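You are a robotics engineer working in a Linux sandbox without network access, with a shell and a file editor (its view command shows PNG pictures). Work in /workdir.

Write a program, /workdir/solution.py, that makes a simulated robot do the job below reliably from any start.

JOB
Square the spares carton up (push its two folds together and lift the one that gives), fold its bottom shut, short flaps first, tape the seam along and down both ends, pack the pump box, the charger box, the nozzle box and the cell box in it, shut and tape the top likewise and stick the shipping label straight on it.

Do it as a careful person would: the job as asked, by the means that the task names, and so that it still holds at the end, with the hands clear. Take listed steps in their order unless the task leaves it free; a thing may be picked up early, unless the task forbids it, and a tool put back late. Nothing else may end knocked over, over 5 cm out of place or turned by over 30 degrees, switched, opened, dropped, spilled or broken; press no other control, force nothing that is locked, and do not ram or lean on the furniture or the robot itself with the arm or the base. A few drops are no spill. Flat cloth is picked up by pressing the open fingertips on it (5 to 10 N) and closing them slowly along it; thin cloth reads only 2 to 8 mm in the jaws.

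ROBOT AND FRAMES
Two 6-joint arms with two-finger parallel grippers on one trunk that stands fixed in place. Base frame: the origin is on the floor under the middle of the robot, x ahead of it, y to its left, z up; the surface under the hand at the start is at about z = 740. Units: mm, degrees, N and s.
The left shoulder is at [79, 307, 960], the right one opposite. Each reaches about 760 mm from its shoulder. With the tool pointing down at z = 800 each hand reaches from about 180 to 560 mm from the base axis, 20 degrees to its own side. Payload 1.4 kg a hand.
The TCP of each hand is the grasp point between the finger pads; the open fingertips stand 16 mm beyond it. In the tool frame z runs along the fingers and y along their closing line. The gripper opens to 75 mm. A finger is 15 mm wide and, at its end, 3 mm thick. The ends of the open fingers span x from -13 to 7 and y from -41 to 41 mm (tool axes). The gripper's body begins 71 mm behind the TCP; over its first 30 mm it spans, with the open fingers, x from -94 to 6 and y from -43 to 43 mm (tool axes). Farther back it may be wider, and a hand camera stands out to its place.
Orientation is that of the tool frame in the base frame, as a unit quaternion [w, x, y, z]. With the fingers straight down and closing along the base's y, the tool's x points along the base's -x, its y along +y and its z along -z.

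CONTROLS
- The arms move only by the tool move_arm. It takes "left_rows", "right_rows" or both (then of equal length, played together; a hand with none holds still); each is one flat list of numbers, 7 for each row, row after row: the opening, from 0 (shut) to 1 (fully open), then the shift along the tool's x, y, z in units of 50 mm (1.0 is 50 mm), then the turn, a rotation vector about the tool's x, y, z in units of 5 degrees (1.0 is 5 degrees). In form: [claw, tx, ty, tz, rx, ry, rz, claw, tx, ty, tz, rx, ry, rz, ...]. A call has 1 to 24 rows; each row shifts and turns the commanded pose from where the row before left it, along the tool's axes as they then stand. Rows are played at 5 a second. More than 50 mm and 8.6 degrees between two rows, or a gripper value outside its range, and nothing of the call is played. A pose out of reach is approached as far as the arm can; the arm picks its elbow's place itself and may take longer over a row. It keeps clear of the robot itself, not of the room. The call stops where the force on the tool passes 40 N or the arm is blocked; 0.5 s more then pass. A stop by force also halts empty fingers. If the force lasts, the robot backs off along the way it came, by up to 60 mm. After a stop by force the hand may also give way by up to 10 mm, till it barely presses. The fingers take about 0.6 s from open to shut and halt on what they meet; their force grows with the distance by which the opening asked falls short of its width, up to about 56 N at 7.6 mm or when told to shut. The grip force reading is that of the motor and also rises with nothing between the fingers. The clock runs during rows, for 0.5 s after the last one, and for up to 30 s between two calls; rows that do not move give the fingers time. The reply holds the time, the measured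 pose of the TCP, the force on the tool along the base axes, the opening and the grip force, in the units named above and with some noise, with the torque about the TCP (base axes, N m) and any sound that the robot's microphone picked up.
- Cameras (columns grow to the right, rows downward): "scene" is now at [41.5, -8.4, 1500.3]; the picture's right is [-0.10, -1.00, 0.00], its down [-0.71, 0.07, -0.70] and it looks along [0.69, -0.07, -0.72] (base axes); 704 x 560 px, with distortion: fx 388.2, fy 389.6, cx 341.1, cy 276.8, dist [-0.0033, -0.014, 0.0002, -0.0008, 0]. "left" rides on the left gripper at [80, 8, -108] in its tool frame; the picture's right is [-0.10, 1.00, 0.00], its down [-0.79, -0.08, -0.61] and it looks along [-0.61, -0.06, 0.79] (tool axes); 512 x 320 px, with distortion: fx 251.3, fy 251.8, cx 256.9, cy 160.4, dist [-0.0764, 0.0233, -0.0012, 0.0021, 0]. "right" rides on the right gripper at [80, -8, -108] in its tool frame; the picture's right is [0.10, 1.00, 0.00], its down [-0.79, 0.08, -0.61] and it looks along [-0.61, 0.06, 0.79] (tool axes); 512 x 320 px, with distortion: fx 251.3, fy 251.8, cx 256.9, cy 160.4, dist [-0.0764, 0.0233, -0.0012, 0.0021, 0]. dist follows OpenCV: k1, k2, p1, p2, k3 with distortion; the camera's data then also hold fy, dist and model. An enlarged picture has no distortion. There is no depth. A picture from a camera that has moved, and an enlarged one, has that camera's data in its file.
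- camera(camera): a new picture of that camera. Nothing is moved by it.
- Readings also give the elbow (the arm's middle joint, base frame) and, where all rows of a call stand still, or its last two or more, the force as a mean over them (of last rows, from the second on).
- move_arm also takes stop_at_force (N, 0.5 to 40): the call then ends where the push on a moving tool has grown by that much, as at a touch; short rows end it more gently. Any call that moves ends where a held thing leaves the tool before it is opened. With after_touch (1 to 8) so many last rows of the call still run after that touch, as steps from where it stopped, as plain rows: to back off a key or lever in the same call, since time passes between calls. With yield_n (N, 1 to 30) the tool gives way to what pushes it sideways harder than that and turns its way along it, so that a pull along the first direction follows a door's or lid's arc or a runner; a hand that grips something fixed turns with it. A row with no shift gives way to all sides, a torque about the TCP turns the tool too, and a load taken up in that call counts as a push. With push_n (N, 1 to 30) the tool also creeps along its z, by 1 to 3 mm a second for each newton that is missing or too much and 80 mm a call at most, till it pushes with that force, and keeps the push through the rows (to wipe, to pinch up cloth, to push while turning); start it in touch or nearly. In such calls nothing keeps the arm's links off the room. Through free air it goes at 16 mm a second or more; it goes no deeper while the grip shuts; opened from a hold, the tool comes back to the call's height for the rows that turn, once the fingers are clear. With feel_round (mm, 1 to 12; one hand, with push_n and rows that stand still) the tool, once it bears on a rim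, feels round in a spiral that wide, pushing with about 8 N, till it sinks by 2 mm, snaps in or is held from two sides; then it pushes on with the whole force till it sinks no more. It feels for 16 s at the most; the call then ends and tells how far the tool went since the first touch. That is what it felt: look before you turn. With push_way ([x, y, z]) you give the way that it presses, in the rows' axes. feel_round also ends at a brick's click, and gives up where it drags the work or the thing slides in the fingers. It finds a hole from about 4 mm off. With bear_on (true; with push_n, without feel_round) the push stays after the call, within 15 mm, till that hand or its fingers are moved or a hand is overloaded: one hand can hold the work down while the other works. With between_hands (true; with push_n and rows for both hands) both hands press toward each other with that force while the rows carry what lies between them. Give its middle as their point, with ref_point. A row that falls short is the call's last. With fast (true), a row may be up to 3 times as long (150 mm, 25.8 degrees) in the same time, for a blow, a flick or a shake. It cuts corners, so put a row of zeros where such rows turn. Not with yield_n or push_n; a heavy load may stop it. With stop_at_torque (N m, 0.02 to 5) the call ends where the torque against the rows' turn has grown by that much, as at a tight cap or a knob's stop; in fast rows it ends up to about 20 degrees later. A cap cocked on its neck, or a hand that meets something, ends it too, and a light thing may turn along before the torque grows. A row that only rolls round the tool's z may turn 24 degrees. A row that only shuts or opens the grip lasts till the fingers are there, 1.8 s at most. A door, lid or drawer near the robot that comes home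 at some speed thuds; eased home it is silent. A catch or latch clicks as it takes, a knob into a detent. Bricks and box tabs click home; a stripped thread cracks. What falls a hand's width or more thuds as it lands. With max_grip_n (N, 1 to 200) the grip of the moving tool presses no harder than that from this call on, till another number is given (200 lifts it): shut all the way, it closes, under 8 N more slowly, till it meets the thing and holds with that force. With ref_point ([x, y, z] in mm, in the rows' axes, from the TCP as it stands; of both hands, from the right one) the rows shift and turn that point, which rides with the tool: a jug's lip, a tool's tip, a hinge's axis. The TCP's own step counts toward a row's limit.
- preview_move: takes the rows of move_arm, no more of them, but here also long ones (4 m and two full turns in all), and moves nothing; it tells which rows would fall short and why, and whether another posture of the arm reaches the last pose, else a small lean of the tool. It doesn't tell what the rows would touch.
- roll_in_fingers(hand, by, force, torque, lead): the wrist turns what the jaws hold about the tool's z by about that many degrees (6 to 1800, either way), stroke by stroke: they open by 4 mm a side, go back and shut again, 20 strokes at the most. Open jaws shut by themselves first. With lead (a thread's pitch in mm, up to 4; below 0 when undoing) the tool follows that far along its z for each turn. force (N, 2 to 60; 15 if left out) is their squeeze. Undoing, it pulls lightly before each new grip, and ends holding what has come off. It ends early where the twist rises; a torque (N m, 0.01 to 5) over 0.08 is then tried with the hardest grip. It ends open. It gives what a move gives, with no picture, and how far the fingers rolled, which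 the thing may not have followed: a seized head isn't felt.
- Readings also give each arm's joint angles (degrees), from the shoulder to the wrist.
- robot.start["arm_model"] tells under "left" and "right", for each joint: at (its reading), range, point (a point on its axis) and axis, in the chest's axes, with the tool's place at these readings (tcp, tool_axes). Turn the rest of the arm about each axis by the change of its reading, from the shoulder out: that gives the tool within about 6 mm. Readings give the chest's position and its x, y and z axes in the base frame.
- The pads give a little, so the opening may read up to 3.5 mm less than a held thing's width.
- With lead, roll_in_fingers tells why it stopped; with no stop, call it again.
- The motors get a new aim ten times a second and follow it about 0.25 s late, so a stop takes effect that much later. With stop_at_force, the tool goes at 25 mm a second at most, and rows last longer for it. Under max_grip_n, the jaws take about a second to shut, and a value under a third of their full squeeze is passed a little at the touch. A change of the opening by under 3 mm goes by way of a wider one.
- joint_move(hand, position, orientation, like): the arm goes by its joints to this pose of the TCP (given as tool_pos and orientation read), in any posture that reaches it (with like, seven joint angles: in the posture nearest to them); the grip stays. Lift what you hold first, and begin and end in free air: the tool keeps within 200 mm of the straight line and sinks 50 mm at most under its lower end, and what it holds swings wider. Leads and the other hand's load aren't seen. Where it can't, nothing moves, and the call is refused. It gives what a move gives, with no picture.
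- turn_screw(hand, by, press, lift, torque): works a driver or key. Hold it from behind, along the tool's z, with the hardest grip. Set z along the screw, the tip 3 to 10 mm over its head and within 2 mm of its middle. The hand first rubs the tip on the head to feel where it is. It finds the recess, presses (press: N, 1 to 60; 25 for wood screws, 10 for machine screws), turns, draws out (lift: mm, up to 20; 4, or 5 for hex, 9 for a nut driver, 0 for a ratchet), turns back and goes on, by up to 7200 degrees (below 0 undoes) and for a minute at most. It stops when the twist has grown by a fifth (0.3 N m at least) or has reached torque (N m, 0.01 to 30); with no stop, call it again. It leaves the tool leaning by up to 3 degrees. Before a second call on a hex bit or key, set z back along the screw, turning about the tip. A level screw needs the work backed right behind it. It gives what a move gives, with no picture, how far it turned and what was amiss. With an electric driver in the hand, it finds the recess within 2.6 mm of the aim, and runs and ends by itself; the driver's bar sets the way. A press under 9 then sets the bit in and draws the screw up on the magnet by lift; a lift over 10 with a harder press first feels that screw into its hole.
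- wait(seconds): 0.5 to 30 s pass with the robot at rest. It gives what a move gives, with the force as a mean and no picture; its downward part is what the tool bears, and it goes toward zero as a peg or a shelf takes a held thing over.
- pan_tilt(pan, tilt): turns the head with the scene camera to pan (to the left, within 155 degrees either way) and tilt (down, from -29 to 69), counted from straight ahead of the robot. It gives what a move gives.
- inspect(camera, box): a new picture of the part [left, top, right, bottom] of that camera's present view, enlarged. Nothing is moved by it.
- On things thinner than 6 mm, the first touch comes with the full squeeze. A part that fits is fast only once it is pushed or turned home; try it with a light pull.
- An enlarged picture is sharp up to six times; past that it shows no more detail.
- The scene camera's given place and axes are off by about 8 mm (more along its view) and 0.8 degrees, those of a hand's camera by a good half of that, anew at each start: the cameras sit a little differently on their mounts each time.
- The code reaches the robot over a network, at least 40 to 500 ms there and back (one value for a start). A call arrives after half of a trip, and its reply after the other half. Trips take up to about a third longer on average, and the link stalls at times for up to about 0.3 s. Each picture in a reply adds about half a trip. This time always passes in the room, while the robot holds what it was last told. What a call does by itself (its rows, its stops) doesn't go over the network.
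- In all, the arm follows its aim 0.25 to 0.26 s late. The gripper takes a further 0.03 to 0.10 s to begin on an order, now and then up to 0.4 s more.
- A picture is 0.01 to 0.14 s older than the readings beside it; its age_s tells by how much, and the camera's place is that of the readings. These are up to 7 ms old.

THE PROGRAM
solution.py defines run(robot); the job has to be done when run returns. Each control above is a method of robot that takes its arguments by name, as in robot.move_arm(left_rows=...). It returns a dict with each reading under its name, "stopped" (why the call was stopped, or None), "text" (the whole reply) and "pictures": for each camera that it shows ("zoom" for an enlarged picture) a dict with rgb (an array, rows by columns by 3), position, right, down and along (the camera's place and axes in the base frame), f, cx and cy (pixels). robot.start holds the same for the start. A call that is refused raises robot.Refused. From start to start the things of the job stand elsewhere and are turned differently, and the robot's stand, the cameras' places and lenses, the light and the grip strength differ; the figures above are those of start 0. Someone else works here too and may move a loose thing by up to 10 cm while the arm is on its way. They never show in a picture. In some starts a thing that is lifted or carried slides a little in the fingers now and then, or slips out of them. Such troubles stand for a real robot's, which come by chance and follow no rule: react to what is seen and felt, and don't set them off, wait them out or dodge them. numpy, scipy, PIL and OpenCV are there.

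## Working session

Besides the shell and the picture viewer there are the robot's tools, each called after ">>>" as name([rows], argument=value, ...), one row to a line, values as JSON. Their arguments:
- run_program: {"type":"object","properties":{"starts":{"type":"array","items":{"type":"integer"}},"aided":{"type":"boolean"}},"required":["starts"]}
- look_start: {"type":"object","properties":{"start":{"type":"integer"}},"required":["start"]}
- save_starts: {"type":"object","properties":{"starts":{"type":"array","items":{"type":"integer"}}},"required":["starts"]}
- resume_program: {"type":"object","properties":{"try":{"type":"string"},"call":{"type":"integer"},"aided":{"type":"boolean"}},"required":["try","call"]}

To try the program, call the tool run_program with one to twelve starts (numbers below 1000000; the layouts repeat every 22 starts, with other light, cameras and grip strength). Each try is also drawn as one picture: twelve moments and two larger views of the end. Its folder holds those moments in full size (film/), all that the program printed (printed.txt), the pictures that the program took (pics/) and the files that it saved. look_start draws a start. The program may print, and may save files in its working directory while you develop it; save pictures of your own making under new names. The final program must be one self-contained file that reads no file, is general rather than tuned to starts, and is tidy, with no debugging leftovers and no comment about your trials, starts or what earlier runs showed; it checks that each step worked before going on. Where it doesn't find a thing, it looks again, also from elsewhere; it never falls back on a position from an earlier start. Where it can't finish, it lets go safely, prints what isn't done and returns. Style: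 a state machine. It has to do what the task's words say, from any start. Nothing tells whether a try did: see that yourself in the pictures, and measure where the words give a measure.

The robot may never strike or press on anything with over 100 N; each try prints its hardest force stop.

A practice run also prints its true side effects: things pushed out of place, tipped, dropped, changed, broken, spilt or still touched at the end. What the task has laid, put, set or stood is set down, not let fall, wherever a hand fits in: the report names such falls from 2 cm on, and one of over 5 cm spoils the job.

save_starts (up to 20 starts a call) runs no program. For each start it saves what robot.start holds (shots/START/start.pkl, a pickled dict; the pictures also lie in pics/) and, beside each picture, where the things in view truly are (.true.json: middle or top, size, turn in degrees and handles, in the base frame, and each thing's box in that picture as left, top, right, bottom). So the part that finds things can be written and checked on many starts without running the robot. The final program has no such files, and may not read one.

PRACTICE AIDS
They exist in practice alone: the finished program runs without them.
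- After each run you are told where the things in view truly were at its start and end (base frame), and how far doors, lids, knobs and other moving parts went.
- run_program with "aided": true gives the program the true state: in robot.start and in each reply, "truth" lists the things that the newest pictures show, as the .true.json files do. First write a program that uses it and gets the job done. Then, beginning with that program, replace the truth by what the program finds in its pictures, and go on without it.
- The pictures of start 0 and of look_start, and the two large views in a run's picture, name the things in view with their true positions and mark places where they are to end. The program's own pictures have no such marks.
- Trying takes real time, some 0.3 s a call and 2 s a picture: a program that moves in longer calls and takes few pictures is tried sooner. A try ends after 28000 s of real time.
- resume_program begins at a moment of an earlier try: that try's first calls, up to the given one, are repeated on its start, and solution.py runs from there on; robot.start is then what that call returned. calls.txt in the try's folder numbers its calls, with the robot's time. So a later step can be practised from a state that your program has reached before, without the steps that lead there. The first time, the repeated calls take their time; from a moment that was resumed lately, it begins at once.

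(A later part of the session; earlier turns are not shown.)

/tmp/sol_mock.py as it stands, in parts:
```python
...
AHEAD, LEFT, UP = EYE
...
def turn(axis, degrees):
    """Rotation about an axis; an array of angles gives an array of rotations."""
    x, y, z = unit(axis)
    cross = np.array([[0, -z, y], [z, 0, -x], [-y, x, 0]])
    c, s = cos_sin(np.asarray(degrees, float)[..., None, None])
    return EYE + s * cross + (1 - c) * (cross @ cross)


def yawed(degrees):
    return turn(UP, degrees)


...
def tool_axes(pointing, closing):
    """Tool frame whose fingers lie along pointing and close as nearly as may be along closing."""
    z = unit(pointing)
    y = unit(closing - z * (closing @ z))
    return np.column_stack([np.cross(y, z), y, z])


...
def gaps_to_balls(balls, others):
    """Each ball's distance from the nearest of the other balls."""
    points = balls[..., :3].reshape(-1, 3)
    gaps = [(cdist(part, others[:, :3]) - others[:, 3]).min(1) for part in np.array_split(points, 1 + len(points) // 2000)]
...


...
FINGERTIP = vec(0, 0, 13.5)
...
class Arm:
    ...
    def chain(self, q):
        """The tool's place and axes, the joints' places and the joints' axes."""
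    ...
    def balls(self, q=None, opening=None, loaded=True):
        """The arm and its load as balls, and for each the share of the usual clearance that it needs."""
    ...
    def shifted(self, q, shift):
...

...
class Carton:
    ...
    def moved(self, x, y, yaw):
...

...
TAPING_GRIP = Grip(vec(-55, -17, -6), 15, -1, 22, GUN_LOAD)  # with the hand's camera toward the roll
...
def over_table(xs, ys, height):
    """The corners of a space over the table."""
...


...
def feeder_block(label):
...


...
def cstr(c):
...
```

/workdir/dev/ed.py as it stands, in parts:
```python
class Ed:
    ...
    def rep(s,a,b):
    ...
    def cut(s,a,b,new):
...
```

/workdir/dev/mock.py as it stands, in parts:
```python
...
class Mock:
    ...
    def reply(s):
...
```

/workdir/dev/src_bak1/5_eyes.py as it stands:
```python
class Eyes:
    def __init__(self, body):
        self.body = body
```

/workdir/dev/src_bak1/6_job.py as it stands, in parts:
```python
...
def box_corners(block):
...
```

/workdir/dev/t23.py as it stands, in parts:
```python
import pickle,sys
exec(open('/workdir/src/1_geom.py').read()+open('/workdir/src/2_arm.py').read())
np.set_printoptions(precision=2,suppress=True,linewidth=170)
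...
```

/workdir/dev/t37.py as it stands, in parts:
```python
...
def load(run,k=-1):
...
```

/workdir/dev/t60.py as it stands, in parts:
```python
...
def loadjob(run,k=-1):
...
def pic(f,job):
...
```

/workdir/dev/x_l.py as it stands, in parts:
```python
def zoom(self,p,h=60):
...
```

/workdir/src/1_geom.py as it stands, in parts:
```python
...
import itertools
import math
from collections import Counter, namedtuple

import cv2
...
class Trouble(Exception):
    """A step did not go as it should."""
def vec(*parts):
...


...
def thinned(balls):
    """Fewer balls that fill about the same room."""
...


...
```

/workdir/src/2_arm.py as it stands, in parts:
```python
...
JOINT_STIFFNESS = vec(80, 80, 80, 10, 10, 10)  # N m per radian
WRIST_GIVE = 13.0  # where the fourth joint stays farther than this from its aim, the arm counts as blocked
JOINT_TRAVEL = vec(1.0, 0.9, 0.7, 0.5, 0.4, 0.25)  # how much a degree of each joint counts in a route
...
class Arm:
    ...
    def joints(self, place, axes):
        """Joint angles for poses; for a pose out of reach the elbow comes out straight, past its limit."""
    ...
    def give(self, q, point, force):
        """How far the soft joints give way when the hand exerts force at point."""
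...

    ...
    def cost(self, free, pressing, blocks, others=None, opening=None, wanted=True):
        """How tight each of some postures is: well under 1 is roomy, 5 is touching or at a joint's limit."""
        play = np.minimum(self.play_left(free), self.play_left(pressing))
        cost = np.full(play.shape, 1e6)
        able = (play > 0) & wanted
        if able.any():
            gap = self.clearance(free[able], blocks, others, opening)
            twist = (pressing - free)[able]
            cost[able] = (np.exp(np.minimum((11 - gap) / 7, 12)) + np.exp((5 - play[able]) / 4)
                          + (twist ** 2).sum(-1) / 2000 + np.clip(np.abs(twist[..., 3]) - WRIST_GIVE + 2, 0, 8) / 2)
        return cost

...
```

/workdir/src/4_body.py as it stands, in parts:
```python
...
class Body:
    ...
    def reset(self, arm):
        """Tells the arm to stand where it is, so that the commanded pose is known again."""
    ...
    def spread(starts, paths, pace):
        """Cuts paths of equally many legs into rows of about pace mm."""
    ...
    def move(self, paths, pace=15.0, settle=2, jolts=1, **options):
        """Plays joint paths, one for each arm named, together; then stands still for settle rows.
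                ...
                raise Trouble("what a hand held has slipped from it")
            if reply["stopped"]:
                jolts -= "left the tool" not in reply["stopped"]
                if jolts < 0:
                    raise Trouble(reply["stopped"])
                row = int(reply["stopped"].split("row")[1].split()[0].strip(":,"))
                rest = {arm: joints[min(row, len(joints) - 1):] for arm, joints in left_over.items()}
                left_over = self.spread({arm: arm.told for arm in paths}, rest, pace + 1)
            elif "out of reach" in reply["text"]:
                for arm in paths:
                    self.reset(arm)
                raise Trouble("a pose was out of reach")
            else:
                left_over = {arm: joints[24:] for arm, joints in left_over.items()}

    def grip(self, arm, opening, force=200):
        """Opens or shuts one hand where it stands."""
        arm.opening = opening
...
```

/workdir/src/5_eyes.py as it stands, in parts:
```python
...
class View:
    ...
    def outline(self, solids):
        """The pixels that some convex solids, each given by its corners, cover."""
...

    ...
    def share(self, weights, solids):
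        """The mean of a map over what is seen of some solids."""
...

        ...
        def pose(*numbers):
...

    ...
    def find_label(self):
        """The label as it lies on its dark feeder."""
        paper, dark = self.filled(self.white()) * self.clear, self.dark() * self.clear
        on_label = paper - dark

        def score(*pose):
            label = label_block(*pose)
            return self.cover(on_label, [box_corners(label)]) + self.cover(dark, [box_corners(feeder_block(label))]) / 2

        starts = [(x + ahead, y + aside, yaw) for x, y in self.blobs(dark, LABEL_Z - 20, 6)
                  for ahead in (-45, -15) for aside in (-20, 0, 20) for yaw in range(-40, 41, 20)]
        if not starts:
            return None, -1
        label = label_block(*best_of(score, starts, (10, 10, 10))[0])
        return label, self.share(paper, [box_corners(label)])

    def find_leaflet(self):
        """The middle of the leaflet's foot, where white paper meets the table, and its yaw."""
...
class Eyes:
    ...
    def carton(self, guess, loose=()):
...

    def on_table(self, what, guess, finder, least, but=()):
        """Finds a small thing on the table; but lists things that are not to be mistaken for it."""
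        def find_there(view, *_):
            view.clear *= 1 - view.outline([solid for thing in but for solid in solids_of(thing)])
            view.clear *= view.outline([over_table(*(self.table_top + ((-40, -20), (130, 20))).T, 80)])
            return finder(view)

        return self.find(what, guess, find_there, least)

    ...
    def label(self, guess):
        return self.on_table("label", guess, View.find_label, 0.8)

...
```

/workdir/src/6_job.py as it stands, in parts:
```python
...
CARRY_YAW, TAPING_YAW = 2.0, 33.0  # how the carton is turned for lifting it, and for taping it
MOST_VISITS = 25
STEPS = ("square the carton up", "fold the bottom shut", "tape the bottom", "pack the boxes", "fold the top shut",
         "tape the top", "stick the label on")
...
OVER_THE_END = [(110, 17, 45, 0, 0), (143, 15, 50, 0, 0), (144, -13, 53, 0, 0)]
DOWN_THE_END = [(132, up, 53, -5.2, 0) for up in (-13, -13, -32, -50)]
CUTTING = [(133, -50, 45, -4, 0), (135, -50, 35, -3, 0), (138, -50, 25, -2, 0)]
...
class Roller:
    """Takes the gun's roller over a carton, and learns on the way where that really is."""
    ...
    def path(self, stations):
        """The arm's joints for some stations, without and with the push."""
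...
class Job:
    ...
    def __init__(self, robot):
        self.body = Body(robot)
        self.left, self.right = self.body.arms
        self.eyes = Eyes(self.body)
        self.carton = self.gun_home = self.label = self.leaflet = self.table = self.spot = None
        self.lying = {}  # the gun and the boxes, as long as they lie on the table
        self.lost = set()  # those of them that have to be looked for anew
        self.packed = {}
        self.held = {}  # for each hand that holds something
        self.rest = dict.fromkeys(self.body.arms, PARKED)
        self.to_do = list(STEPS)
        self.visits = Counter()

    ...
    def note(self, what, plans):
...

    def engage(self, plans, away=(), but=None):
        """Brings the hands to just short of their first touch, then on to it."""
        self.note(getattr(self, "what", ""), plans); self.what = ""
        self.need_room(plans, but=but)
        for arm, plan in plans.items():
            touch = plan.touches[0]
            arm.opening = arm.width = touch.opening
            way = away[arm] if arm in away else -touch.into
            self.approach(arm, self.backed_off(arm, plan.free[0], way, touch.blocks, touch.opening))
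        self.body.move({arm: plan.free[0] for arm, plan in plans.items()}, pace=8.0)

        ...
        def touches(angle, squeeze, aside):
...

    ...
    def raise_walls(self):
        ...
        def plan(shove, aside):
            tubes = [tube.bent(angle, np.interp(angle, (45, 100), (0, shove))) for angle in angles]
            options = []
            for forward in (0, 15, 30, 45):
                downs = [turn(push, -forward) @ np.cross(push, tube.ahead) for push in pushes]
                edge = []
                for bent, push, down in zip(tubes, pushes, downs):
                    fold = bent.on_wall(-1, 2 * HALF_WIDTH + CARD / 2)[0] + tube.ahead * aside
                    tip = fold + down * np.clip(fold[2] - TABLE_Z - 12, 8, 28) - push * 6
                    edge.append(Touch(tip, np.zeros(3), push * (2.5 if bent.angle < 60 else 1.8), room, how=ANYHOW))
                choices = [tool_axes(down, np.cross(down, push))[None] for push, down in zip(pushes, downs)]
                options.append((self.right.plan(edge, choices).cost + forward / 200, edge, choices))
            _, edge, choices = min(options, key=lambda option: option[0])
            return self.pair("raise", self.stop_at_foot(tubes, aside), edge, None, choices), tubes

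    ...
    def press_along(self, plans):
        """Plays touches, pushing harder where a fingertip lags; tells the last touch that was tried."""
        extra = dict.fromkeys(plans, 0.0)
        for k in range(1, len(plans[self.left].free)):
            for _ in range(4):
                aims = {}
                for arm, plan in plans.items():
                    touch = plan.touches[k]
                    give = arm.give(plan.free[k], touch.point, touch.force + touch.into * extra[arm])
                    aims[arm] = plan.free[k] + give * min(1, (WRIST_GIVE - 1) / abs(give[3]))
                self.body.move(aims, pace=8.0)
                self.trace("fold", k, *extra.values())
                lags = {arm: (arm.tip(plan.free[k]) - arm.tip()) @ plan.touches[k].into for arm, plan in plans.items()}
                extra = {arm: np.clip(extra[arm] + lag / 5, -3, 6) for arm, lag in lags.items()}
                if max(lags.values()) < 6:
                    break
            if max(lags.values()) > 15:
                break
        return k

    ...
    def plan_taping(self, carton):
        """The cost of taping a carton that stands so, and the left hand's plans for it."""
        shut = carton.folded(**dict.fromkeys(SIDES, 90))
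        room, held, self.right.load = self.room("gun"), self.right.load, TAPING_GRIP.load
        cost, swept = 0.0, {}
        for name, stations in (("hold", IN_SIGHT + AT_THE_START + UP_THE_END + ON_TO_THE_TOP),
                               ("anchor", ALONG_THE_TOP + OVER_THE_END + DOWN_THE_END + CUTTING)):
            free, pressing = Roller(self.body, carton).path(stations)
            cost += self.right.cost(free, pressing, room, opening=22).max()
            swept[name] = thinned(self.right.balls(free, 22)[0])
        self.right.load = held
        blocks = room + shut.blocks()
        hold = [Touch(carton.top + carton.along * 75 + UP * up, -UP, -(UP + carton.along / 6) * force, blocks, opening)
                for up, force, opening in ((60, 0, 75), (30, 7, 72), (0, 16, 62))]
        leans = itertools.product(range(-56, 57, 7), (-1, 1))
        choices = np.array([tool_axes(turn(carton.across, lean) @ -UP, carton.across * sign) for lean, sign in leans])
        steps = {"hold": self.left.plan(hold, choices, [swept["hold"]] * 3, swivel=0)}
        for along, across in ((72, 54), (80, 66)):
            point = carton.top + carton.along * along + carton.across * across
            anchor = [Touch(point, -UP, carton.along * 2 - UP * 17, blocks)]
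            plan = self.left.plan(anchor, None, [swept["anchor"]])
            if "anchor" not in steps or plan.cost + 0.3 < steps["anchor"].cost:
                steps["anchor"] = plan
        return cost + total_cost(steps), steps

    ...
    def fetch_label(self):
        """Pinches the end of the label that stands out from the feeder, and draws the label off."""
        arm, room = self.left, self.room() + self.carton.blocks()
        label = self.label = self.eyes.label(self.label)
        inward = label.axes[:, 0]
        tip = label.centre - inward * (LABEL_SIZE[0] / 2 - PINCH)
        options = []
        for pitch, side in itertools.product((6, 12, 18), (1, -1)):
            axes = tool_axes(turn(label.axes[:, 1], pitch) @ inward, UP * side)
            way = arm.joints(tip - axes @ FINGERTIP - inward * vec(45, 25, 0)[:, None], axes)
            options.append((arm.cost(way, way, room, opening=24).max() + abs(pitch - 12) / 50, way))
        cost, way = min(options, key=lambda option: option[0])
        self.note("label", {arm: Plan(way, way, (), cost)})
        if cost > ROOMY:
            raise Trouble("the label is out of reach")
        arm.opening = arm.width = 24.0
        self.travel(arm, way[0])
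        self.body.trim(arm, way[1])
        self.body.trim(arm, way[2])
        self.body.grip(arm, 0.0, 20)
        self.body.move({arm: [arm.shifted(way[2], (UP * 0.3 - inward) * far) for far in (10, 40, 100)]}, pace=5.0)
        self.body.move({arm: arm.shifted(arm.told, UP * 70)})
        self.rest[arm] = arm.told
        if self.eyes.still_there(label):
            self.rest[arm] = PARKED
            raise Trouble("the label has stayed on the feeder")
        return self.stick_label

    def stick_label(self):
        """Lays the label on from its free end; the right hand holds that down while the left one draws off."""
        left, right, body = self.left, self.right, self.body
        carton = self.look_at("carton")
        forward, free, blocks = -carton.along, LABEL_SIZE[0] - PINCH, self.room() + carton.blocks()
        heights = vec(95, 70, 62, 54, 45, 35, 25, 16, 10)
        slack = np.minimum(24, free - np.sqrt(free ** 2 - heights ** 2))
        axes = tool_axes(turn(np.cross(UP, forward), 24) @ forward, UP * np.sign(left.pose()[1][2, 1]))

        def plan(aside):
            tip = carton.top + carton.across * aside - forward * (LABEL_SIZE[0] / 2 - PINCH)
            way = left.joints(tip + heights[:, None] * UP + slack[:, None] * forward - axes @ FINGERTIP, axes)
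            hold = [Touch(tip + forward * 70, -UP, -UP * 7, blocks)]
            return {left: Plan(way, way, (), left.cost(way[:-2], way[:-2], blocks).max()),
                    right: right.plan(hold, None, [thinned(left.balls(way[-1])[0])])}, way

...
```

```bash
cd /workdir; export OMP_NUM_THREADS=1 OPENBLAS_NUM_THREADS=1; cat > dev/t71.py <<'E'
exec(open('/workdir/dev/t60.py').read().split("\nif __name__")[0])
import builtins;pr=builtins.print
for run,k in (('085_start0',0),('085_start0',1),('085_start0',4),('085_start5',0),('085_start100',0),('085_start103',0),('085_start3',0)):
    job=loadjob(run,('tape',k));L,R=job.left,job.right
    c,steps=job.plan_taping(job.carton)
    pr(run,k,cstr(job.carton),'%.2f'%c)
    for n,p in steps.items(): pr('  ',n,'%.2f'%p.cost,p.free[-1],p.pressing[-1]-p.free[-1])
    free,pressing=Roller(job.body,job.carton).path(OVER_THE_END+DOWN_THE_END+CUTTING)
    R.load=TAPING_GRIP.load
    a=steps['anchor']
    for q,nm in((a.free[0],'free'),(a.pressing[0],'press')):
        pr('   gap',nm,gaps_to_balls(R.balls(free,22,loaded=False)[0],L.balls(q,0)[0]).min(-1))
E
python3 dev/t71.py; head -c 600 runs/085_start0/calls.txt; ls runs/085_start0 | head -20
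```

```text
085_start0 0 carton [ 430.8 -274.2] yaw 26.9 l 89 r 91 f 50 n 39 2.04
   hold 0.18 [55.8 41.  66.9 19.9 84.1 -7.9] [ 0.1  6.7  4.3 11.7  1.  -0. ]
   anchor 1.67 [ 37.2  57.1  50.   24.6  25.3 -48.7] [-0.2  7.1  4.5 11.4  9.9  0.7]
   gap free [80.7 59.8 63.6 67.6 67.6 74.3 78.4 79.5 82.1 71.8]
   gap press [ 95.7  63.8  56.8  62.   62.   64.3  68.7  71.7  85.2 106.5]
085_start0 1 carton [ 423.5 -278.5] yaw 30.7 l 89 r 91 f 53 n 49 1.39
   hold 0.21 [58.4 40.4 68.  19.  89.4 -3.2] [ 0.   6.7  4.3 11.8  0.3 -0. ]
   anchor 0.93 [ 40.   58.8  39.9  37.6  38.7 -24.5] [-0.1  7.   4.4 11.1  9.5 -1. ]
   gap free [83.6 71.1 76.9 79.9 79.9 86.1 91.1 93.2 94.6 93.1]
   gap press [90.9 68.1 65.9 70.1 70.1 74.6 78.2 79.1 84.7 99.8]
085_start0 4 carton [ 410.7 -270.7] yaw 28.1 l 89 r 91 f 52 n 53 1.12
   hold 0.11 [58.2 43.8 58.  32.7 87.3 -6.2] [ 0.1  6.5  4.   9.2  0.6 -0. ]
   anchor 0.79 [ 40.   54.9  47.2  34.4  38.6 -24.7] [-0.1  6.9  4.4 11.   9.6 -1.1]
   gap free [75.3 62.4 69.1 72.9 72.9 77.9 82.3 84.8 87.5 92.5]
   gap press [80.6 56.7 58.4 62.3 62.3 67.7 70.8 72.2 76.8 92.1]
085_start5 0 carton [ 445.3 -149. ] yaw 40.3 l 91 r 91 f 52 n 51 0.80
   hold 0.02 [50.2 30.5 77.  35.  91.1  0.9] [-0.   5.6  3.7  6.5 -0.1  0. ]
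   anchor 0.64 [ 29.9  42.3  65.7  42.8  38.8 -27.3] [-0.1  5.9  4.   7.5 11.1 -1.5]
   gap free [74.5 65.5 75.1 77.9 77.9 84.6 92.7 90.4 92.6 94.2]
   gap press [66.5 58.3 66.9 68.2 68.2 76.6 84.2 79.9 79.8 81. ]
085_start100 0 carton [ 406.7 -144.4] yaw 40.5 l 90 r 91 f 51 n 50 0.70
   hold 0.02 [51.6 31.7 73.6 48.7 90.2  6.9] [-0.   5.3  3.3  3.6 -0.2  0. ]
   anchor 0.52 [ 30.4  44.9  59.4  62.   38.5 -26.2] [-0.1  5.6  3.6  4.1 11.7 -1.9]
   gap free [77.6 69.1 78.7 82.2 82.2 89.1 97.7 93.8 96.4 97.7]
   gap press [71.6 61.3 73.6 74.8 74.8 83.  90.1 86.  85.3 86.9]
085_start103 0 carton [ 432.1 -182.7] yaw 40.2 l 93 r 95 f 53 n 48 0.75
   hold 0.03 [55.  35.2 69.6 37.2 95.8  5.5] [-0.1  5.9  3.7  6.4 -0.5  0. ]
   anchor 0.54 [ 34.3  45.5  59.9  44.2  39.8 -27.8] [-0.   6.1  4.   7.7 10.9 -1.5]
   gap free [ 85.9  78.6  90.6  92.   92.  100.  106.5 103.2 102.8  97.1]
   gap press [78.7 72.4 77.5 78.6 78.6 85.8 94.  90.  89.2 90.1]
085_start3 0 carton [ 428.1 -151. ] yaw 39.1 l 91 r 90 f 52 n 50 0.79
   hold 0.02 [51.  35.8 66.  47.5 92.   1. ] [ 0.   5.6  3.4  3.6 -0.1  0. ]
   anchor 0.62 [ 30.2  39.9  69.5  41.5  38.9 -28.9] [-0.1  5.8  4.   7.4 11.1 -1.5]
   gap free [74.4 65.7 75.3 78.1 78.1 85.1 93.8 90.7 92.8 94.2]
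   gap press [66.8 58.  68.1 69.4 69.4 78.  85.5 80.6 80.1 81.5]
1 0.8 s move_arm
2 1.6 s joint_move
3 2.4 s joint_move
4 6.2 s move_arm
5 7.3 s pan_tilt
6 8.4 s wait
7 8.5 s camera
8 8.7 s inspect
9 9.2 s inspect
10 9.7 s inspect
11 10.2 s inspect
12 10.9 s inspect
13 11.5 s inspect
14 11.8 s inspect
15 12.1 s inspect
16 12.4 s inspect
17 12.8 s inspect
18 13.1 s inspect
19 13.4 s inspect
20 13.8 s inspect
21 14.1 s inspect
22 14.4 s inspect
23 14.7 s inspect
24 15.0 s inspect
25 19.4 s move_arm
26 20.4 s wait
27 20.5 s inspect
28 22.8 s move_arm
29 23.9 s wait
30 24.0 s inspect
31 26.9 s move_arm
32 27.9 s wait
33 28.0 s inspect
34 30.9 s move_arm
35 32.0calls.txt
film
film.png
log.txt
pics
printed.txt
see_0008.4.pkl
see_0156.6.pkl
see_0276.5.pkl
see_0338.0.pkl
see_0400.2.pkl
see_0474.1.pkl
see_0526.7.pkl
see_0584.5.pkl
see_0628.4.pkl
see_0662.8.pkl
see_0704.3.pkl
see_0763.4.pkl
see_0808.6.pkl
see_0880.0.pkl
```

```bash
cd /workdir; export OMP_NUM_THREADS=1 OPENBLAS_NUM_THREADS=1; grep -h "out of reach," runs/0[678]*/log.txt | cut -c1-200 | sed 's/approached as far as the arm can//' | sort | uniq -c | sort -rn | head -20; cat > dev/t71.py <<'E'
exec(open('/workdir/dev/t60.py').read().split("\nif __name__")[0])
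import builtins;pr=builtins.print
for run,k in (('085_start0',4),('085_start5',0),('085_start100',0),('085_start103',0),('085_start3',0)):
    job=loadjob(run,('tape',k));L,R=job.left,job.right
    c,steps=job.plan_taping(job.carton)
    free,pressing=Roller(job.body,job.carton).path(OVER_THE_END+DOWN_THE_END[:1])
    a=steps['anchor'];pr(run)
    for q,nm in((a.free[0],'free'),(a.pressing[0],'press')):
      for f in free[1:3]:
        rb=R.balls(f,22,loaded=False)[0];lb=L.balls(q,0)[0];d=cdist(rb[:,:3],lb[:,:3])-rb[:,3:]-lb[:,3]
        i,j=np.unravel_index(d.argmin(),d.shape)
        def seg(A,q):
            p,ax,pts,_=A.chain(q);return [np.linspace(a,b,30) for a,b in ((pts[2],pts[3]),(pts[3],pts[4]),(pts[4],p-ax[:,2]*70),(p-ax[:,2]*70,p))]
        pr('  ',nm,'%.0f'%d.min(),i-len(rb),j-len(lb),(rb[i,:3]-R.pose(f)[0])@R.pose(f)[1],(lb[j,:3]-L.pose(q)[0])@L.pose(q)[1],np.array([[cdist(x,y).min() for y in seg(L,q)] for x in seg(R,f)[2:]]).round().tolist())
E
python3 dev/t71.py
```

```text
      1   !! right hand out of reach, : row 2 (row 2: the arm would meet the other arm; short by 5.0 mm and 0.0 degrees)
      1   !! right hand out of reach, : row 1 (row 1: the arm can't take that pose from this posture; short by 0.0 mm and 3.0 degrees)
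      1   !! left hand out of reach, : row 4 (row 4: the arm would meet the robot's body; short by 8.0 mm and 1.0 degrees)
      1   !! left hand out of reach, : row 1 (row 1: joint 4, 6 at its end (1 is at the shoulder); short by 37.0 mm and 5.0 degrees)
      1   !! left hand out of reach, : row 1 (row 1: joint 4 at its end (1 is at the shoulder); short by 24.0 mm and 8.0 degrees)
085_start0
   free 62 -28 -3 [-45.6  25.3 -20.5] [ -11.7 -179.6 -279.2] [[171.0, 226.0, 261.0, 270.0], [115.0, 158.0, 197.0, 215.0]]
   free 69 -41 -3 [-45.6 -11.  -20.5] [ -11.7 -179.6 -279.2] [[172.0, 232.0, 256.0, 260.0], [121.0, 169.0, 194.0, 204.0]]
   press 57 -31 -3 [-19.   18.3   2. ] [  18.2 -156.  -287.4] [[177.0, 246.0, 289.0, 312.0], [121.0, 178.0, 226.0, 264.0]]
   press 58 -31 -3 [-19.   18.3   2. ] [  18.2 -156.  -287.4] [[168.0, 241.0, 276.0, 290.0], [111.0, 173.0, 211.0, 240.0]]
085_start5
   free 66 -58 -3 [-27.9 -20.7  -5.5] [  -5.9 -176.3 -273.1] [[168.0, 248.0, 268.0, 271.0], [115.0, 185.0, 208.0, 218.0]]
   free 75 -52 -2 [-81.1 -34.6 -50.5] [  15.9 -217.8 -293.7] [[177.0, 258.0, 262.0, 262.0], [132.0, 200.0, 205.0, 209.0]]
   press 58 -59 -3 [-19.  -18.3   2. ] [  16.5 -153.8 -285.7] [[164.0, 259.0, 287.0, 299.0], [106.0, 194.0, 225.0, 249.0]]
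   press 67 -59 -3 [-19.  -18.3   2. ] [  16.5 -153.8 -285.7] [[168.0, 261.0, 276.0, 280.0], [114.0, 197.0, 215.0, 228.0]]
085_start100
   free 69 -56 -2 [-45.6 -25.3 -20.5] [  55.2 -198.8 -271.6] [[169.0, 277.0, 275.0, 275.0], [117.0, 218.0, 220.0, 223.0]]
   free 79 -51 -1 [-90.  -36.9 -58. ] [  87.  -236.2 -286. ] [[178.0, 289.0, 268.0, 268.0], [133.0, 232.0, 215.0, 215.0]]
   press 61 -59 -2 [-19.  -18.3   2. ] [  70.3 -177.7 -283.9] [[166.0, 286.0, 299.0, 303.0], [108.0, 225.0, 240.0, 252.0]]
   press 74 -54 -1 [-63.4 -30.  -35.5] [ 104.8 -212.4 -298.7] [[171.0, 291.0, 286.0, 287.0], [118.0, 231.0, 230.0, 234.0]]
085_start103
   free 79 -59 -3 [-19.  -18.3   2. ] [   0.7 -173.8 -271.5] [[184.0, 255.0, 272.0, 273.0], [127.0, 193.0, 213.0, 220.0]]
   free 91 -57 -3 [-36.8 -23.  -13. ] [   0.7 -173.8 -271.5] [[191.0, 266.0, 265.0, 265.0], [141.0, 207.0, 209.0, 211.0]]
   press 72 -59 -3 [-19.  -18.3   2. ] [  22.6 -151.3 -282.3] [[181.0, 267.0, 294.0, 304.0], [120.0, 201.0, 233.0, 254.0]]
   press 77 -59 -3 [-19.  -18.3   2. ] [  22.6 -151.3 -282.3] [[183.0, 268.0, 282.0, 286.0], [125.0, 205.0, 222.0, 233.0]]
085_start3
   free 66 -57 -3 [-36.8 -23.  -13. ] [  -9.4 -177.  -274.3] [[168.0, 247.0, 266.0, 269.0], [116.0, 184.0, 207.0, 217.0]]
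   free 75 -52 -2 [-81.1 -34.6 -50.5] [  11.4 -218.8 -295.2] [[178.0, 257.0, 261.0, 261.0], [133.0, 199.0, 204.0, 207.0]]
   press 58 -59 -3 [-19.  -18.3   2. ] [  13.3 -154.6 -287.5] [[163.0, 257.0, 285.0, 296.0], [106.0, 192.0, 223.0, 247.0]]
   press 68 -59 -3 [-19.  -18.3   2. ] [  13.3 -154.6 -287.5] [[168.0, 259.0, 273.0, 278.0], [115.0, 196.0, 213.0, 226.0]]
```

```bash
cd /workdir; export OMP_NUM_THREADS=1 OPENBLAS_NUM_THREADS=1; cat > /tmp/e.py <<'E'
import sys;sys.path.insert(0,'/workdir/dev')
from ed import Ed
e=Ed('src/2_arm.py')
e.rep("WRIST_GIVE = 13.0  # where the fourth joint stays farther than this from its aim, the arm counts as blocked",
      "WRIST_GIVE = 10.5  # where the fourth joint stays much farther than this from its aim, the arm counts as blocked")
e.rep("np.clip(np.abs(twist[..., 3]) - WRIST_GIVE + 2, 0, 8) / 2)","np.clip(np.abs(twist[..., 3]) - WRIST_GIVE + 1, 0, 10) / 2.5)")
e=Ed('src/6_job.py')
e.rep("give * min(1, (WRIST_GIVE - 1) / abs(give[3]))","give * min(1, (WRIST_GIVE + 1.5) / abs(give[3]))")
e.rep("""            for arm, plan in plans.items():
                arm.opening = plan.touches[k].opening
            self.body.move({arm: plan.pressing[k] for arm, plan in plans.items()}, pace=pace)
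""","""            aims = {}
            for arm, plan in plans.items():
                arm.opening, give = plan.touches[k].opening, plan.pressing[k] - plan.free[k]
                aims[arm] = plan.free[k] + give * WRIST_GIVE / max(WRIST_GIVE, abs(give[3]))
            self.body.move(aims, pace=pace)
""")
e.rep("""            swept[name] = thinned(self.right.balls(free, 22)[0])
""","""            swept[name] = np.vstack([thinned(self.right.balls(free, 22)[0]),
                                     thinned(self.right.balls(free, 22, False)[0]) + vec(0, 0, 0, SELF_GUARD)])
""")
e.rep("MOST_VISITS = 25\n","SELF_GUARD = 36.0  # how much farther the robot itself keeps a forearm from the other hand\nMOST_VISITS = 25\n")
e=Ed('src/4_body.py')
e.rep("""            elif "out of reach" in reply["text"]:
                for arm in paths:
                    self.reset(arm)
                raise Trouble("a pose was out of reach")
""","""            elif "out of reach" in reply["text"]:
                for arm in paths:
                    self.reset(arm)
                jolts -= 1
                if jolts < 0 or max(map(float, re.findall(r"short by ([\\d.]+) mm", reply["text"])), default=0) > 12:
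                    raise Trouble("a pose was out of reach")
                rest = {arm: joints[min(23, len(joints) - 1):] for arm, joints in left_over.items()}
                left_over = self.spread({arm: arm.told for arm in paths}, rest, pace + 1)
""")
e=Ed('src/1_geom.py');e.rep("import math\n","import math\nimport re\n")
E
python3 /tmp/e.py; python3 dev/build.py; cat > dev/t71.py <<'E'
exec(open('/workdir/dev/t60.py').read().split("\nif __name__")[0])
import builtins;pr=builtins.print
for run,k in (('085_start0',0),('085_start0',4),('085_start5',0),('085_start100',0),('085_start103',0),('085_start3',0)):
    job=loadjob(run,('tape',k));L,R=job.left,job.right
    for yaw in (job.carton.yaw,25,30,35,40):
        C=job.carton.moved(*job.carton.centre[:2],yaw)
        c,steps=job.plan_taping(C)
        free,pressing=Roller(job.body,C).path(OVER_THE_END+DOWN_THE_END[:1])
        a=steps['anchor'];h=steps['hold']
        pr(run,'%.0f c %.2f h %.2f tw %.1f a %.2f tw %.1f'%(yaw,c,h.cost,(h.pressing-h.free)[-1,3],a.cost,(a.pressing-a.free)[0,3]),a.free[0],'gap',gaps_to_balls(R.balls(free,22,loaded=False)[0],L.balls(a.free[0],0)[0]).min().round(),gaps_to_balls(R.balls(free,22,loaded=False)[0],L.balls(a.pressing[0],0)[0]).min().round())
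E
python3 dev/t71.py
```

```text
085_start0 27 c 3.71 h 0.36 tw 11.7 a 3.16 tw 9.8 [ 36.8  63.6  37.5  31.3  25.  -29.6] gap 61.0 59.0
085_start0 25 c 7.11 h 0.35 tw 11.6 a 6.58 tw 9.5 [ 34.9  63.4  50.5  -0.2  10.1 -29.2] gap 58.0 57.0
085_start0 30 c 2.48 h 0.37 tw 11.8 a 1.88 tw 10.5 [ 38.2  61.5  36.5  45.5  27.6 -71.1] gap 69.0 65.0
085_start0 35 c 1000002.13 h 0.38 tw 11.9 a 1.69 tw 11.2 [ 41.   60.5  36.6  39.1  38.8 -24.4] gap 78.0 73.0
085_start0 40 c 1000002.19 h 0.38 tw 11.8 a 1.53 tw 11.2 [ 41.5  58.3  40.8  37.2  38.7 -24.5] gap 99.0 96.0
085_start0 28 c 2.01 h 0.11 tw 9.2 a 1.68 tw 10.3 [ 39.   56.2  46.5  41.4  27.4 -71.8] gap 67.0 63.0
085_start0 25 c 4.88 h 0.14 tw 9.1 a 4.54 tw 9.7 [ 37.5  58.5  47.3  27.2  24.7 -30.2] gap 57.0 54.0
085_start0 30 c 1.62 h 0.10 tw 9.2 a 1.27 tw 8.8 [ 38.8  62.5  34.1  48.2  27.2 -52.6] gap 74.0 73.0
085_start0 35 c 1.87 h 0.10 tw 9.2 a 0.92 tw 8.7 [ 39.2  59.5  40.   45.7  27.1 -52.9] gap 97.0 96.0
085_start0 40 c 1000001.31 h 0.14 tw 9.2 a 1.00 tw 8.8 [ 41.1  60.7  37.6  46.7  27.2 -52.8] gap 110.0 110.0
085_start5 40 c 0.98 h 0.03 tw 6.5 a 0.82 tw 7.8 [ 27.7  40.4  74.5  35.4  25.1 -55.5] gap 74.0 69.0
085_start5 25 c 1587.79 h 0.03 tw 6.2 a 1587.65 tw 6.4 [ 21.9  48.4  77.3   1.1   6.8 -19.5] gap 14.0 10.0
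085_start5 30 c 32.78 h 0.03 tw 6.3 a 32.64 tw 7.8 [ 22.2  43.5  85.6  -1.3   6.7 -40.5] gap 41.0 39.0
085_start5 35 c 3.07 h 0.03 tw 6.4 a 2.92 tw 6.8 [24.1 42.5 76.7 24.4 34.5 29.8] gap 63.0 59.0
085_start5 40 c 0.98 h 0.03 tw 6.5 a 0.82 tw 7.8 [ 27.6  40.5  74.4  35.4  25.2 -55.5] gap 73.0 68.0
085_start100 40 c 0.74 h 0.03 tw 6.5 a 0.55 tw 7.2 [ 29.7  35.9  77.   43.4  35.9 -25.9] gap 75.0 67.0
085_start100 25 c 226.19 h 0.03 tw 6.3 a 226.03 tw 5.1 [ 21.   44.   83.4  15.4   3.4 -28.3] gap 28.0 23.0
085_start100 30 c 11.93 h 0.03 tw 6.4 a 11.77 tw 5.1 [ 21.9  40.9  82.5  40.3   6.6 -79.8] gap 51.0 47.0
085_start100 35 c 1.32 h 0.03 tw 6.5 a 1.16 tw 7.1 [ 25.   35.   83.9  38.1  22.2 -55.2] gap 66.0 63.0
085_start100 40 c 0.74 h 0.03 tw 6.5 a 0.55 tw 7.2 [ 29.6  36.   76.8  43.5  35.9 -25.9] gap 73.0 65.0
085_start103 40 c 0.76 h 0.04 tw 6.4 a 0.54 tw 7.7 [ 34.3  45.5  59.9  44.2  39.8 -27.8] gap 79.0 72.0
085_start103 25 c 137.27 h 0.03 tw 6.4 a 137.12 tw 8.1 [ 26.3  46.7  79.8  -1.6   8.  -39.5] gap 32.0 28.0
085_start103 30 c 6.54 h 0.03 tw 6.5 a 6.38 tw 7.2 [ 28.   45.9  71.3  21.1  22.9 -14.8] gap 55.0 51.0
085_start103 35 c 1.00 h 0.04 tw 6.5 a 0.82 tw 7.9 [ 30.   42.8  70.2  35.8  26.1 -55.8] gap 76.0 69.0
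085_start103 40 c 0.76 h 0.04 tw 6.4 a 0.54 tw 7.7 [ 34.3  45.6  59.8  44.2  39.8 -27.8] gap 78.0 72.0
085_start3 39 c 0.96 h 0.03 tw 6.5 a 0.78 tw 4.9 [ 28.6  46.   61.1  54.3  28.1 -58.6] gap 70.0 64.0
085_start3 25 c 540.88 h 0.03 tw 6.3 a 540.74 tw 6.0 [ 22.   46.2  80.2   3.9   6.7 -24.4] gap 22.0 18.0
085_start3 30 c 17.49 h 0.03 tw 6.4 a 17.35 tw 6.0 [ 22.9  42.9  78.6  32.    9.6 -78.3] gap 47.0 43.0
085_start3 35 c 1.77 h 0.03 tw 6.5 a 1.62 tw 7.5 [ 25.8  38.1  78.2  34.7  25.2 -57.6] gap 63.0 61.0
085_start3 40 c 0.86 h 0.03 tw 6.5 a 0.67 tw 7.4 [ 30.3  39.7  69.9  41.4  38.9 -29. ] gap 70.0 62.0
```

```bash
cd /workdir; export OMP_NUM_THREADS=1 OPENBLAS_NUM_THREADS=1; cat > /tmp/e.py <<'E'
import sys;sys.path.insert(0,'/workdir/dev')
from ed import Ed
e=Ed('src/5_eyes.py')
e.rep("""        return label, self.share(paper, [box_corners(label)])

    def find_leaflet""","""        on_feeder = self.share(np.maximum(dark, self.outline([box_corners(label)])), [box_corners(feeder_block(label))])
        return label, min(self.share(paper, [box_corners(label)]), on_feeder + 0.35)

    def find_leaflet""")
e.rep("""    def on_table(self, what, guess, finder, least, but=()):
        \"\"\"Finds a small thing on the table; but lists things that are not to be mistaken for it.\"\"\"""",
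"""    def on_table(self, what, guess, finder, least, but=(), beyond=130):
        \"\"\"Finds a small thing on the table, at most beyond past the leaflet; but lists things that it is not.\"\"\"""")
e.rep("(130, 20))).T, 80)])","(beyond, 20))).T, 80)])")
e.rep("View.find_label, 0.8)","View.find_label, 0.8, beyond=240)")
e=Ed('src/6_job.py')
e.cut("        options = []\n        for pitch, side in itertools.product((6, 12, 18), (1, -1)):","        self.note(\"label\"","""        options = []
        for pitch, slant, side in itertools.product((6, 12, 18, 24), (0, -10, -20), (1, -1)):
            axes = turn(label.axes[:, 1], pitch) @ tool_axes(yawed(slant) @ inward, UP * side)
            back, up = vec(45, 25, 0, 10, 40, 100, 100), vec(0, 0, 0, 3, 12, 30, 100)
            way = arm.joints(tip - axes @ FINGERTIP - back[:, None] * inward + up[:, None] * UP, axes)
            cost = arm.cost(way, way, room, opening=24).max()
            options.append((cost + abs(pitch - 12) / 50 + abs(slant) / 50, slant, way))
        cost, self.label_slant, way = min(options, key=lambda option: option[0])
""")
e.rep("""        self.body.move({arm: [arm.shifted(way[2], (UP * 0.3 - inward) * far) for far in (10, 40, 100)]}, pace=5.0)
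        self.body.move({arm: arm.shifted(arm.told, UP * 70)})
""","""        self.body.move({arm: way[3:6]}, pace=5.0)
        self.body.move({arm: way[6]})
""")
e.rep("axes = tool_axes(turn(np.cross(UP, forward), 24) @ forward, UP * np.sign(left.pose()[1][2, 1]))",
      "axes = turn(np.cross(UP, forward), 24) @ tool_axes(yawed(self.label_slant) @ forward,\n                                                           UP * np.sign(left.pose()[1][2, 1]))")
e.rep("        self.packed = {}\n","        self.packed = {}\n        self.label_slant = 0.0  # how the fingers are turned on the label\n")
E
cat dev/ed.py; python3 /tmp/e.py; python3 dev/build.py; grep -n "def fetch_label" -A34 src/6_job.py
cat > dev/t72.py <<'E'
exec(open('/workdir/dev/t60.py').read().split("\nif __name__")[0])
import builtins,glob,re;pr=builtins.print
for run in sorted(glob.glob('/workdir/runs/085*')):
    run=run.split('/')[-1];job=loadjob(run,('square',0));t=job.body.robot.truth['shipping label'];out=[]
    fs=sorted(glob.glob(f'/workdir/runs/{run}/pics/*zoom.png'),key=lambda f:int(re.findall(r'(\d+)_zoom',f)[0]))
    for f in fs[:120]+fs[-3:]:
        p=json.load(open(f[:-4]+'.json'));ax=np.array([p[w] for w in('right','down','along')]).T;l=(vec(*t['centre'])-p['position'])@ax;px=l[:2]/l[2]*p['f']+(p['cx'],p['cy'])
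        if (p['f']>1200 and np.linalg.norm(px-(352,280))<90) or f==fs[-1]:
            v,_=pic(f,job);v.clear*=v.outline([over_table(*(job.table + ((-40, -20), (240, 20))).T, 80)])
            lab,s=v.find_label()
            if lab is None: out.append('None');continue
            dark=v.dark()*v.clear;of=v.share(np.maximum(dark, v.outline([box_corners(lab)])), [box_corners(feeder_block(lab))])
            out.append('%s %.2f/%.2f'%((lab.centre-t['centre'])[:2].round(),s,of))
    pr(run,out)
E
python3 dev/t72.py
```

```text
class Ed:
    def __init__(s,p): s.p='/workdir/'+p;s.s=open(s.p).read()
    def rep(s,a,b):
        assert a in s.s,a
        s.s=s.s.replace(a,b);s.save();return s
    def cut(s,a,b,new):
        i=s.s.index(a);j=s.s.index(b,i);s.s=s.s[:i]+new+s.s[j:];s.save();return s
    def save(s): open(s.p,'w').write(s.s)
1143:    def fetch_label(self):
1144-        """Pinches the end of the label that stands out from the feeder, and draws the label off."""
1145-        arm, room = self.left, self.room() + self.carton.blocks()
1146-        label = self.label = self.eyes.label(self.label)
1147-        inward = label.axes[:, 0]
1148-        tip = label.centre - inward * (LABEL_SIZE[0] / 2 - PINCH)
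1149-        options = []
1150-        for pitch, slant, side in itertools.product((6, 12, 18, 24), (0, -10, -20), (1, -1)):
1151-            axes = turn(label.axes[:, 1], pitch) @ tool_axes(yawed(slant) @ inward, UP * side)
1152-            back, up = vec(45, 25, 0, 10, 40, 100, 100), vec(0, 0, 0, 3, 12, 30, 100)
1153-            way = arm.joints(tip - axes @ FINGERTIP - back[:, None] * inward + up[:, None] * UP, axes)
1154-            cost = arm.cost(way, way, room, opening=24).max()
1155-            options.append((cost + abs(pitch - 12) / 50 + abs(slant) / 50, slant, way))
1156-        cost, self.label_slant, way = min(options, key=lambda option: option[0])
1157-        self.note("label", {arm: Plan(way, way, (), cost)})
1158-        if cost > ROOMY:
1159-            raise Trouble("the label is out of reach")
1160-        arm.opening = arm.width = 24.0
1161-        self.travel(arm, way[0])
1162-        self.body.trim(arm, way[1])
1163-        self.body.trim(arm, way[2])
1164-        self.body.grip(arm, 0.0, 20)
1165-        self.body.move({arm: way[3:6]}, pace=5.0)
1166-        self.body.move({arm: way[6]})
1167-        self.rest[arm] = arm.told
1168-        if self.eyes.still_there(label):
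1169-            self.rest[arm] = PARKED
1170-            raise Trouble("the label has stayed on the feeder")
1171-        return self.stick_label
1172-
1173-    def stick_label(self):
1174-        """Lays the label on from its free end; the right hand holds that down while the left one draws off."""
1175-        left, right, body = self.left, self.right, self.body
1176-        carton = self.look_at("carton")
1177-        forward, free, blocks = -carton.along, LABEL_SIZE[0] - PINCH, self.room() + carton.blocks()
085_start0 ['[-8. -1.] 1.00/0.90', '[-8. -1.] 1.00/0.90', '[-8. -1.] 1.00/0.90', '[-8. -1.] 1.00/0.90', '[-549. -372.] 0.00/0.00']
085_start1 ['[ 4. -6.] 1.00/0.90', '[ 4. -6.] 1.00/0.90', '[ 3. -6.] 1.00/0.90', '[ 4. -6.] 1.00/0.86']
085_start100 ['[-1. -0.] 1.00/0.88', '[-1. -0.] 1.00/0.88', '[-1. -0.] 1.00/0.88', '[ -76. -328.] 0.72/0.37']
085_start101 ['[-6.  2.] 1.00/0.89', '[-1.  5.] 1.00/0.90', '[-6.  2.] 1.00/0.89', '[-7.  2.] 1.00/0.89', '[-233. -192.] 0.77/0.42']
085_start102 ['[-6.  7.] 1.00/0.89', '[-6.  7.] 1.00/0.89', '[-6.  7.] 1.00/0.89', '[ -77. -114.] 0.82/0.51']
085_start103 ['[-12.   1.] 1.00/0.89', '[116. -32.] 0.93/0.58', '[-12.   1.] 1.00/0.89', '[-11.   1.] 1.00/0.89', '[-102. -269.] 0.69/0.34']
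085_start3 ['[-15.  -6.] 1.00/0.89', '[115. -34.] 0.92/0.57', '[-15.  -6.] 1.00/0.89', '[-15.  -5.] 1.00/0.89', '[-15.  -6.] 1.00/0.89', '[-15.  -6.] 1.00/0.89']
085_start4 ['[-4. -3.] 1.00/0.87', '[-4. -3.] 1.00/0.87', '[-4. -3.] 1.00/0.87', '[-3. -3.] 1.00/0.84']
085_start5 ['[-6.  1.] 1.00/0.89', '[-6.  1.] 1.00/0.89', '[-6.  1.] 1.00/0.89', '[-6.  1.] 1.00/0.89', '[-6.  1.] 1.00/0.89', '[-6.  1.] 1.00/0.89', '[  76. -707.] 0.78/0.43']
085_start6 ['[-7. -8.] 1.00/0.87', '[-6. -8.] 1.00/0.87', '[-6. -8.] 1.00/0.87', '[-6. -8.] 1.00/0.87', '[131.  81.] 0.00/0.00']
```

```bash
cd /workdir; sed -i 's/on_feeder + 0.35)/on_feeder + 0.1)/' src/5_eyes.py; grep -n "noz\|plan ferry\|plan drag\|drag \|^== \|^pack\|^raise\|^pop\|^overb\|^stand\|!!" runs/085_start6/log.txt | cut -c1-190 | grep -v "== \(crease\|fold\|survey\|calib\|fetch\|tape\|check\|put\)" | tail -62
```

```text
48:== square 410
50:== raise_walls 410
61:== square 471
63:== overbend 471
66:  !! stop 495.6 stopped in row 3 (right hand): the held thing left the tool; the commanded  [1.2, 1.3, -0.1] [0.2, 0.1, 0.3]
79:== square 543
81:== stand 543
121:  !! stop 703.2 stopped in row 3 (right hand): the held thing left the tool; the commanded  [0.4, 0.4, 0.3] [0.5, 0.9, -1.3]
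195:== lay_down 998
202:== lay_down 1035
215:== square 1083
217:== stand 1083
230:== pack 1133
232:pum(-5 -5 -1)   plan ferry l 0.47 (38,74)-(-30,74)
235:== pack 1162
242:== centre_pump 1213
246:== make_room 1213
252:== pack 1253
254:cha(-4 -7 -0)   plan ferry l 0.35 (-26,59)-(-29,59)
257:== pack 1285
264:== make_room 1336
270:== pack 1375
272:noz(-6 -6 -1)   plan drag l 0.06 (-21,69)-(-21,79)
273:    drag 0 l[ 0.6  0.7 -4.3] [523.0, -143.0, 792.0] y-87 t90 bbf=90 fbf=90 lbf=89.8 lw=88.9
274:    drag 1 l[-0.1  0.7 -1.6] [523.0, -143.0, 792.0] y-87 t90 bbf=90 fbf=90 lbf=89.8 lw=88.9
275:    drag 2 l[-0.2  0.5  0.5] [523.0, -143.0, 792.0] y-87 t90 bbf=90 fbf=90 lbf=89.8 lw=88.9
276:    drag 3 l[0.1 0.4 0.1] [523.0, -143.0, 792.0] y-87 t90 bbf=90 fbf=90 lbf=89.8 lw=88.9
277:noz(1 -4 6 TILT90) == pack 1403
279:noz(1 -4 6 TILT90)   plan drag l 0.03 (-21,79)-(-21,79)
280:    drag 0 l[ 1.  -0.5 -7.4] [523.0, -143.0, 792.0] y-87 t90 bbf=90 fbf=90 lbf=89.8 lw=88.9
281:    drag 1 l[-1.7  0.7 -6.6] [523.0, -143.0, 792.0] y-87 t90 bbf=90 fbf=90 lbf=89.8 lw=88.9
282:    drag 2 l[-2.7  1.3 -5.9] [523.0, -143.0, 792.0] y-87 t90 bbf=90 fbf=90 lbf=89.8 lw=88.9
283:    drag 3 l[-1.8  0.3 -7.5] [523.0, -143.0, 792.0] y-87 t90 bbf=90 fbf=90 lbf=89.8 lw=88.9
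284:noz(1 -4 6 TILT90) == pack 1429
286:noz(1 -4 6 TILT90)   plan drag l 0.03 (-21,79)-(-21,79)
287:    drag 0 l[ 0.9 -0.6 -7.6] [523.0, -143.0, 792.0] y-87 t90 bbf=90 fbf=90 lbf=89.8 lw=88.9
288:    drag 1 l[-1.8  0.6 -6.8] [523.0, -143.0, 792.0] y-87 t90 bbf=90 fbf=90 lbf=89.8 lw=88.9
289:    drag 2 l[-2.6  1.1 -6. ] [523.0, -143.0, 792.0] y-87 t90 bbf=90 fbf=90 lbf=89.8 lw=88.9
290:    drag 3 l[-1.9  0.4 -7.2] [523.0, -143.0, 792.0] y-87 t90 bbf=90 fbf=90 lbf=89.8 lw=88.9
291:noz(0 -4 5 TILT90) == pack 1455
293:noz(0 -4 5 TILT90)   plan ferry l 1000000.35 (-106,74)-(-29,74)
294:pack: the cell is in the way
295:  plan ferry l 0.20 (34,74)-(-30,74)
298:== pack 1484
300:noz(0 -4 5 TILT90)   plan ferry l 1000000.34 (-106,74)-(-29,74)
301:pack: the cell is in the way
302:  plan ferry l 0.23 (-30,74)-(-30,74)
305:== pack 1512
307:noz(0 -4 5 TILT90)   plan ferry l 1000000.34 (-106,74)-(-29,74)
308:pack: no way to bring the nozzle box nearer
309:== pack 1512
311:noz(0 -4 5 TILT90)   plan ferry l 1000000.34 (-106,74)-(-29,74)
312:pack: no way to bring the nozzle box nearer
313:== pack 1512
315:noz(1 -4 5 TILT90)   plan ferry l 1000000.34 (-106,74)-(-29,74)
316:pack: no way to bring the nozzle box nearer
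317:== pack 1512
319:noz(0 -4 5 TILT90)   plan ferry l 1000000.34 (-106,74)-(-29,74)
320:pack: no way to bring the nozzle box nearer
321:== pack 1512
323:noz(0 -4 5 TILT90)   plan ferry l 1000000.35 (-106,74)-(-29,74)
324:pack: no way to bring the nozzle box nearer
```

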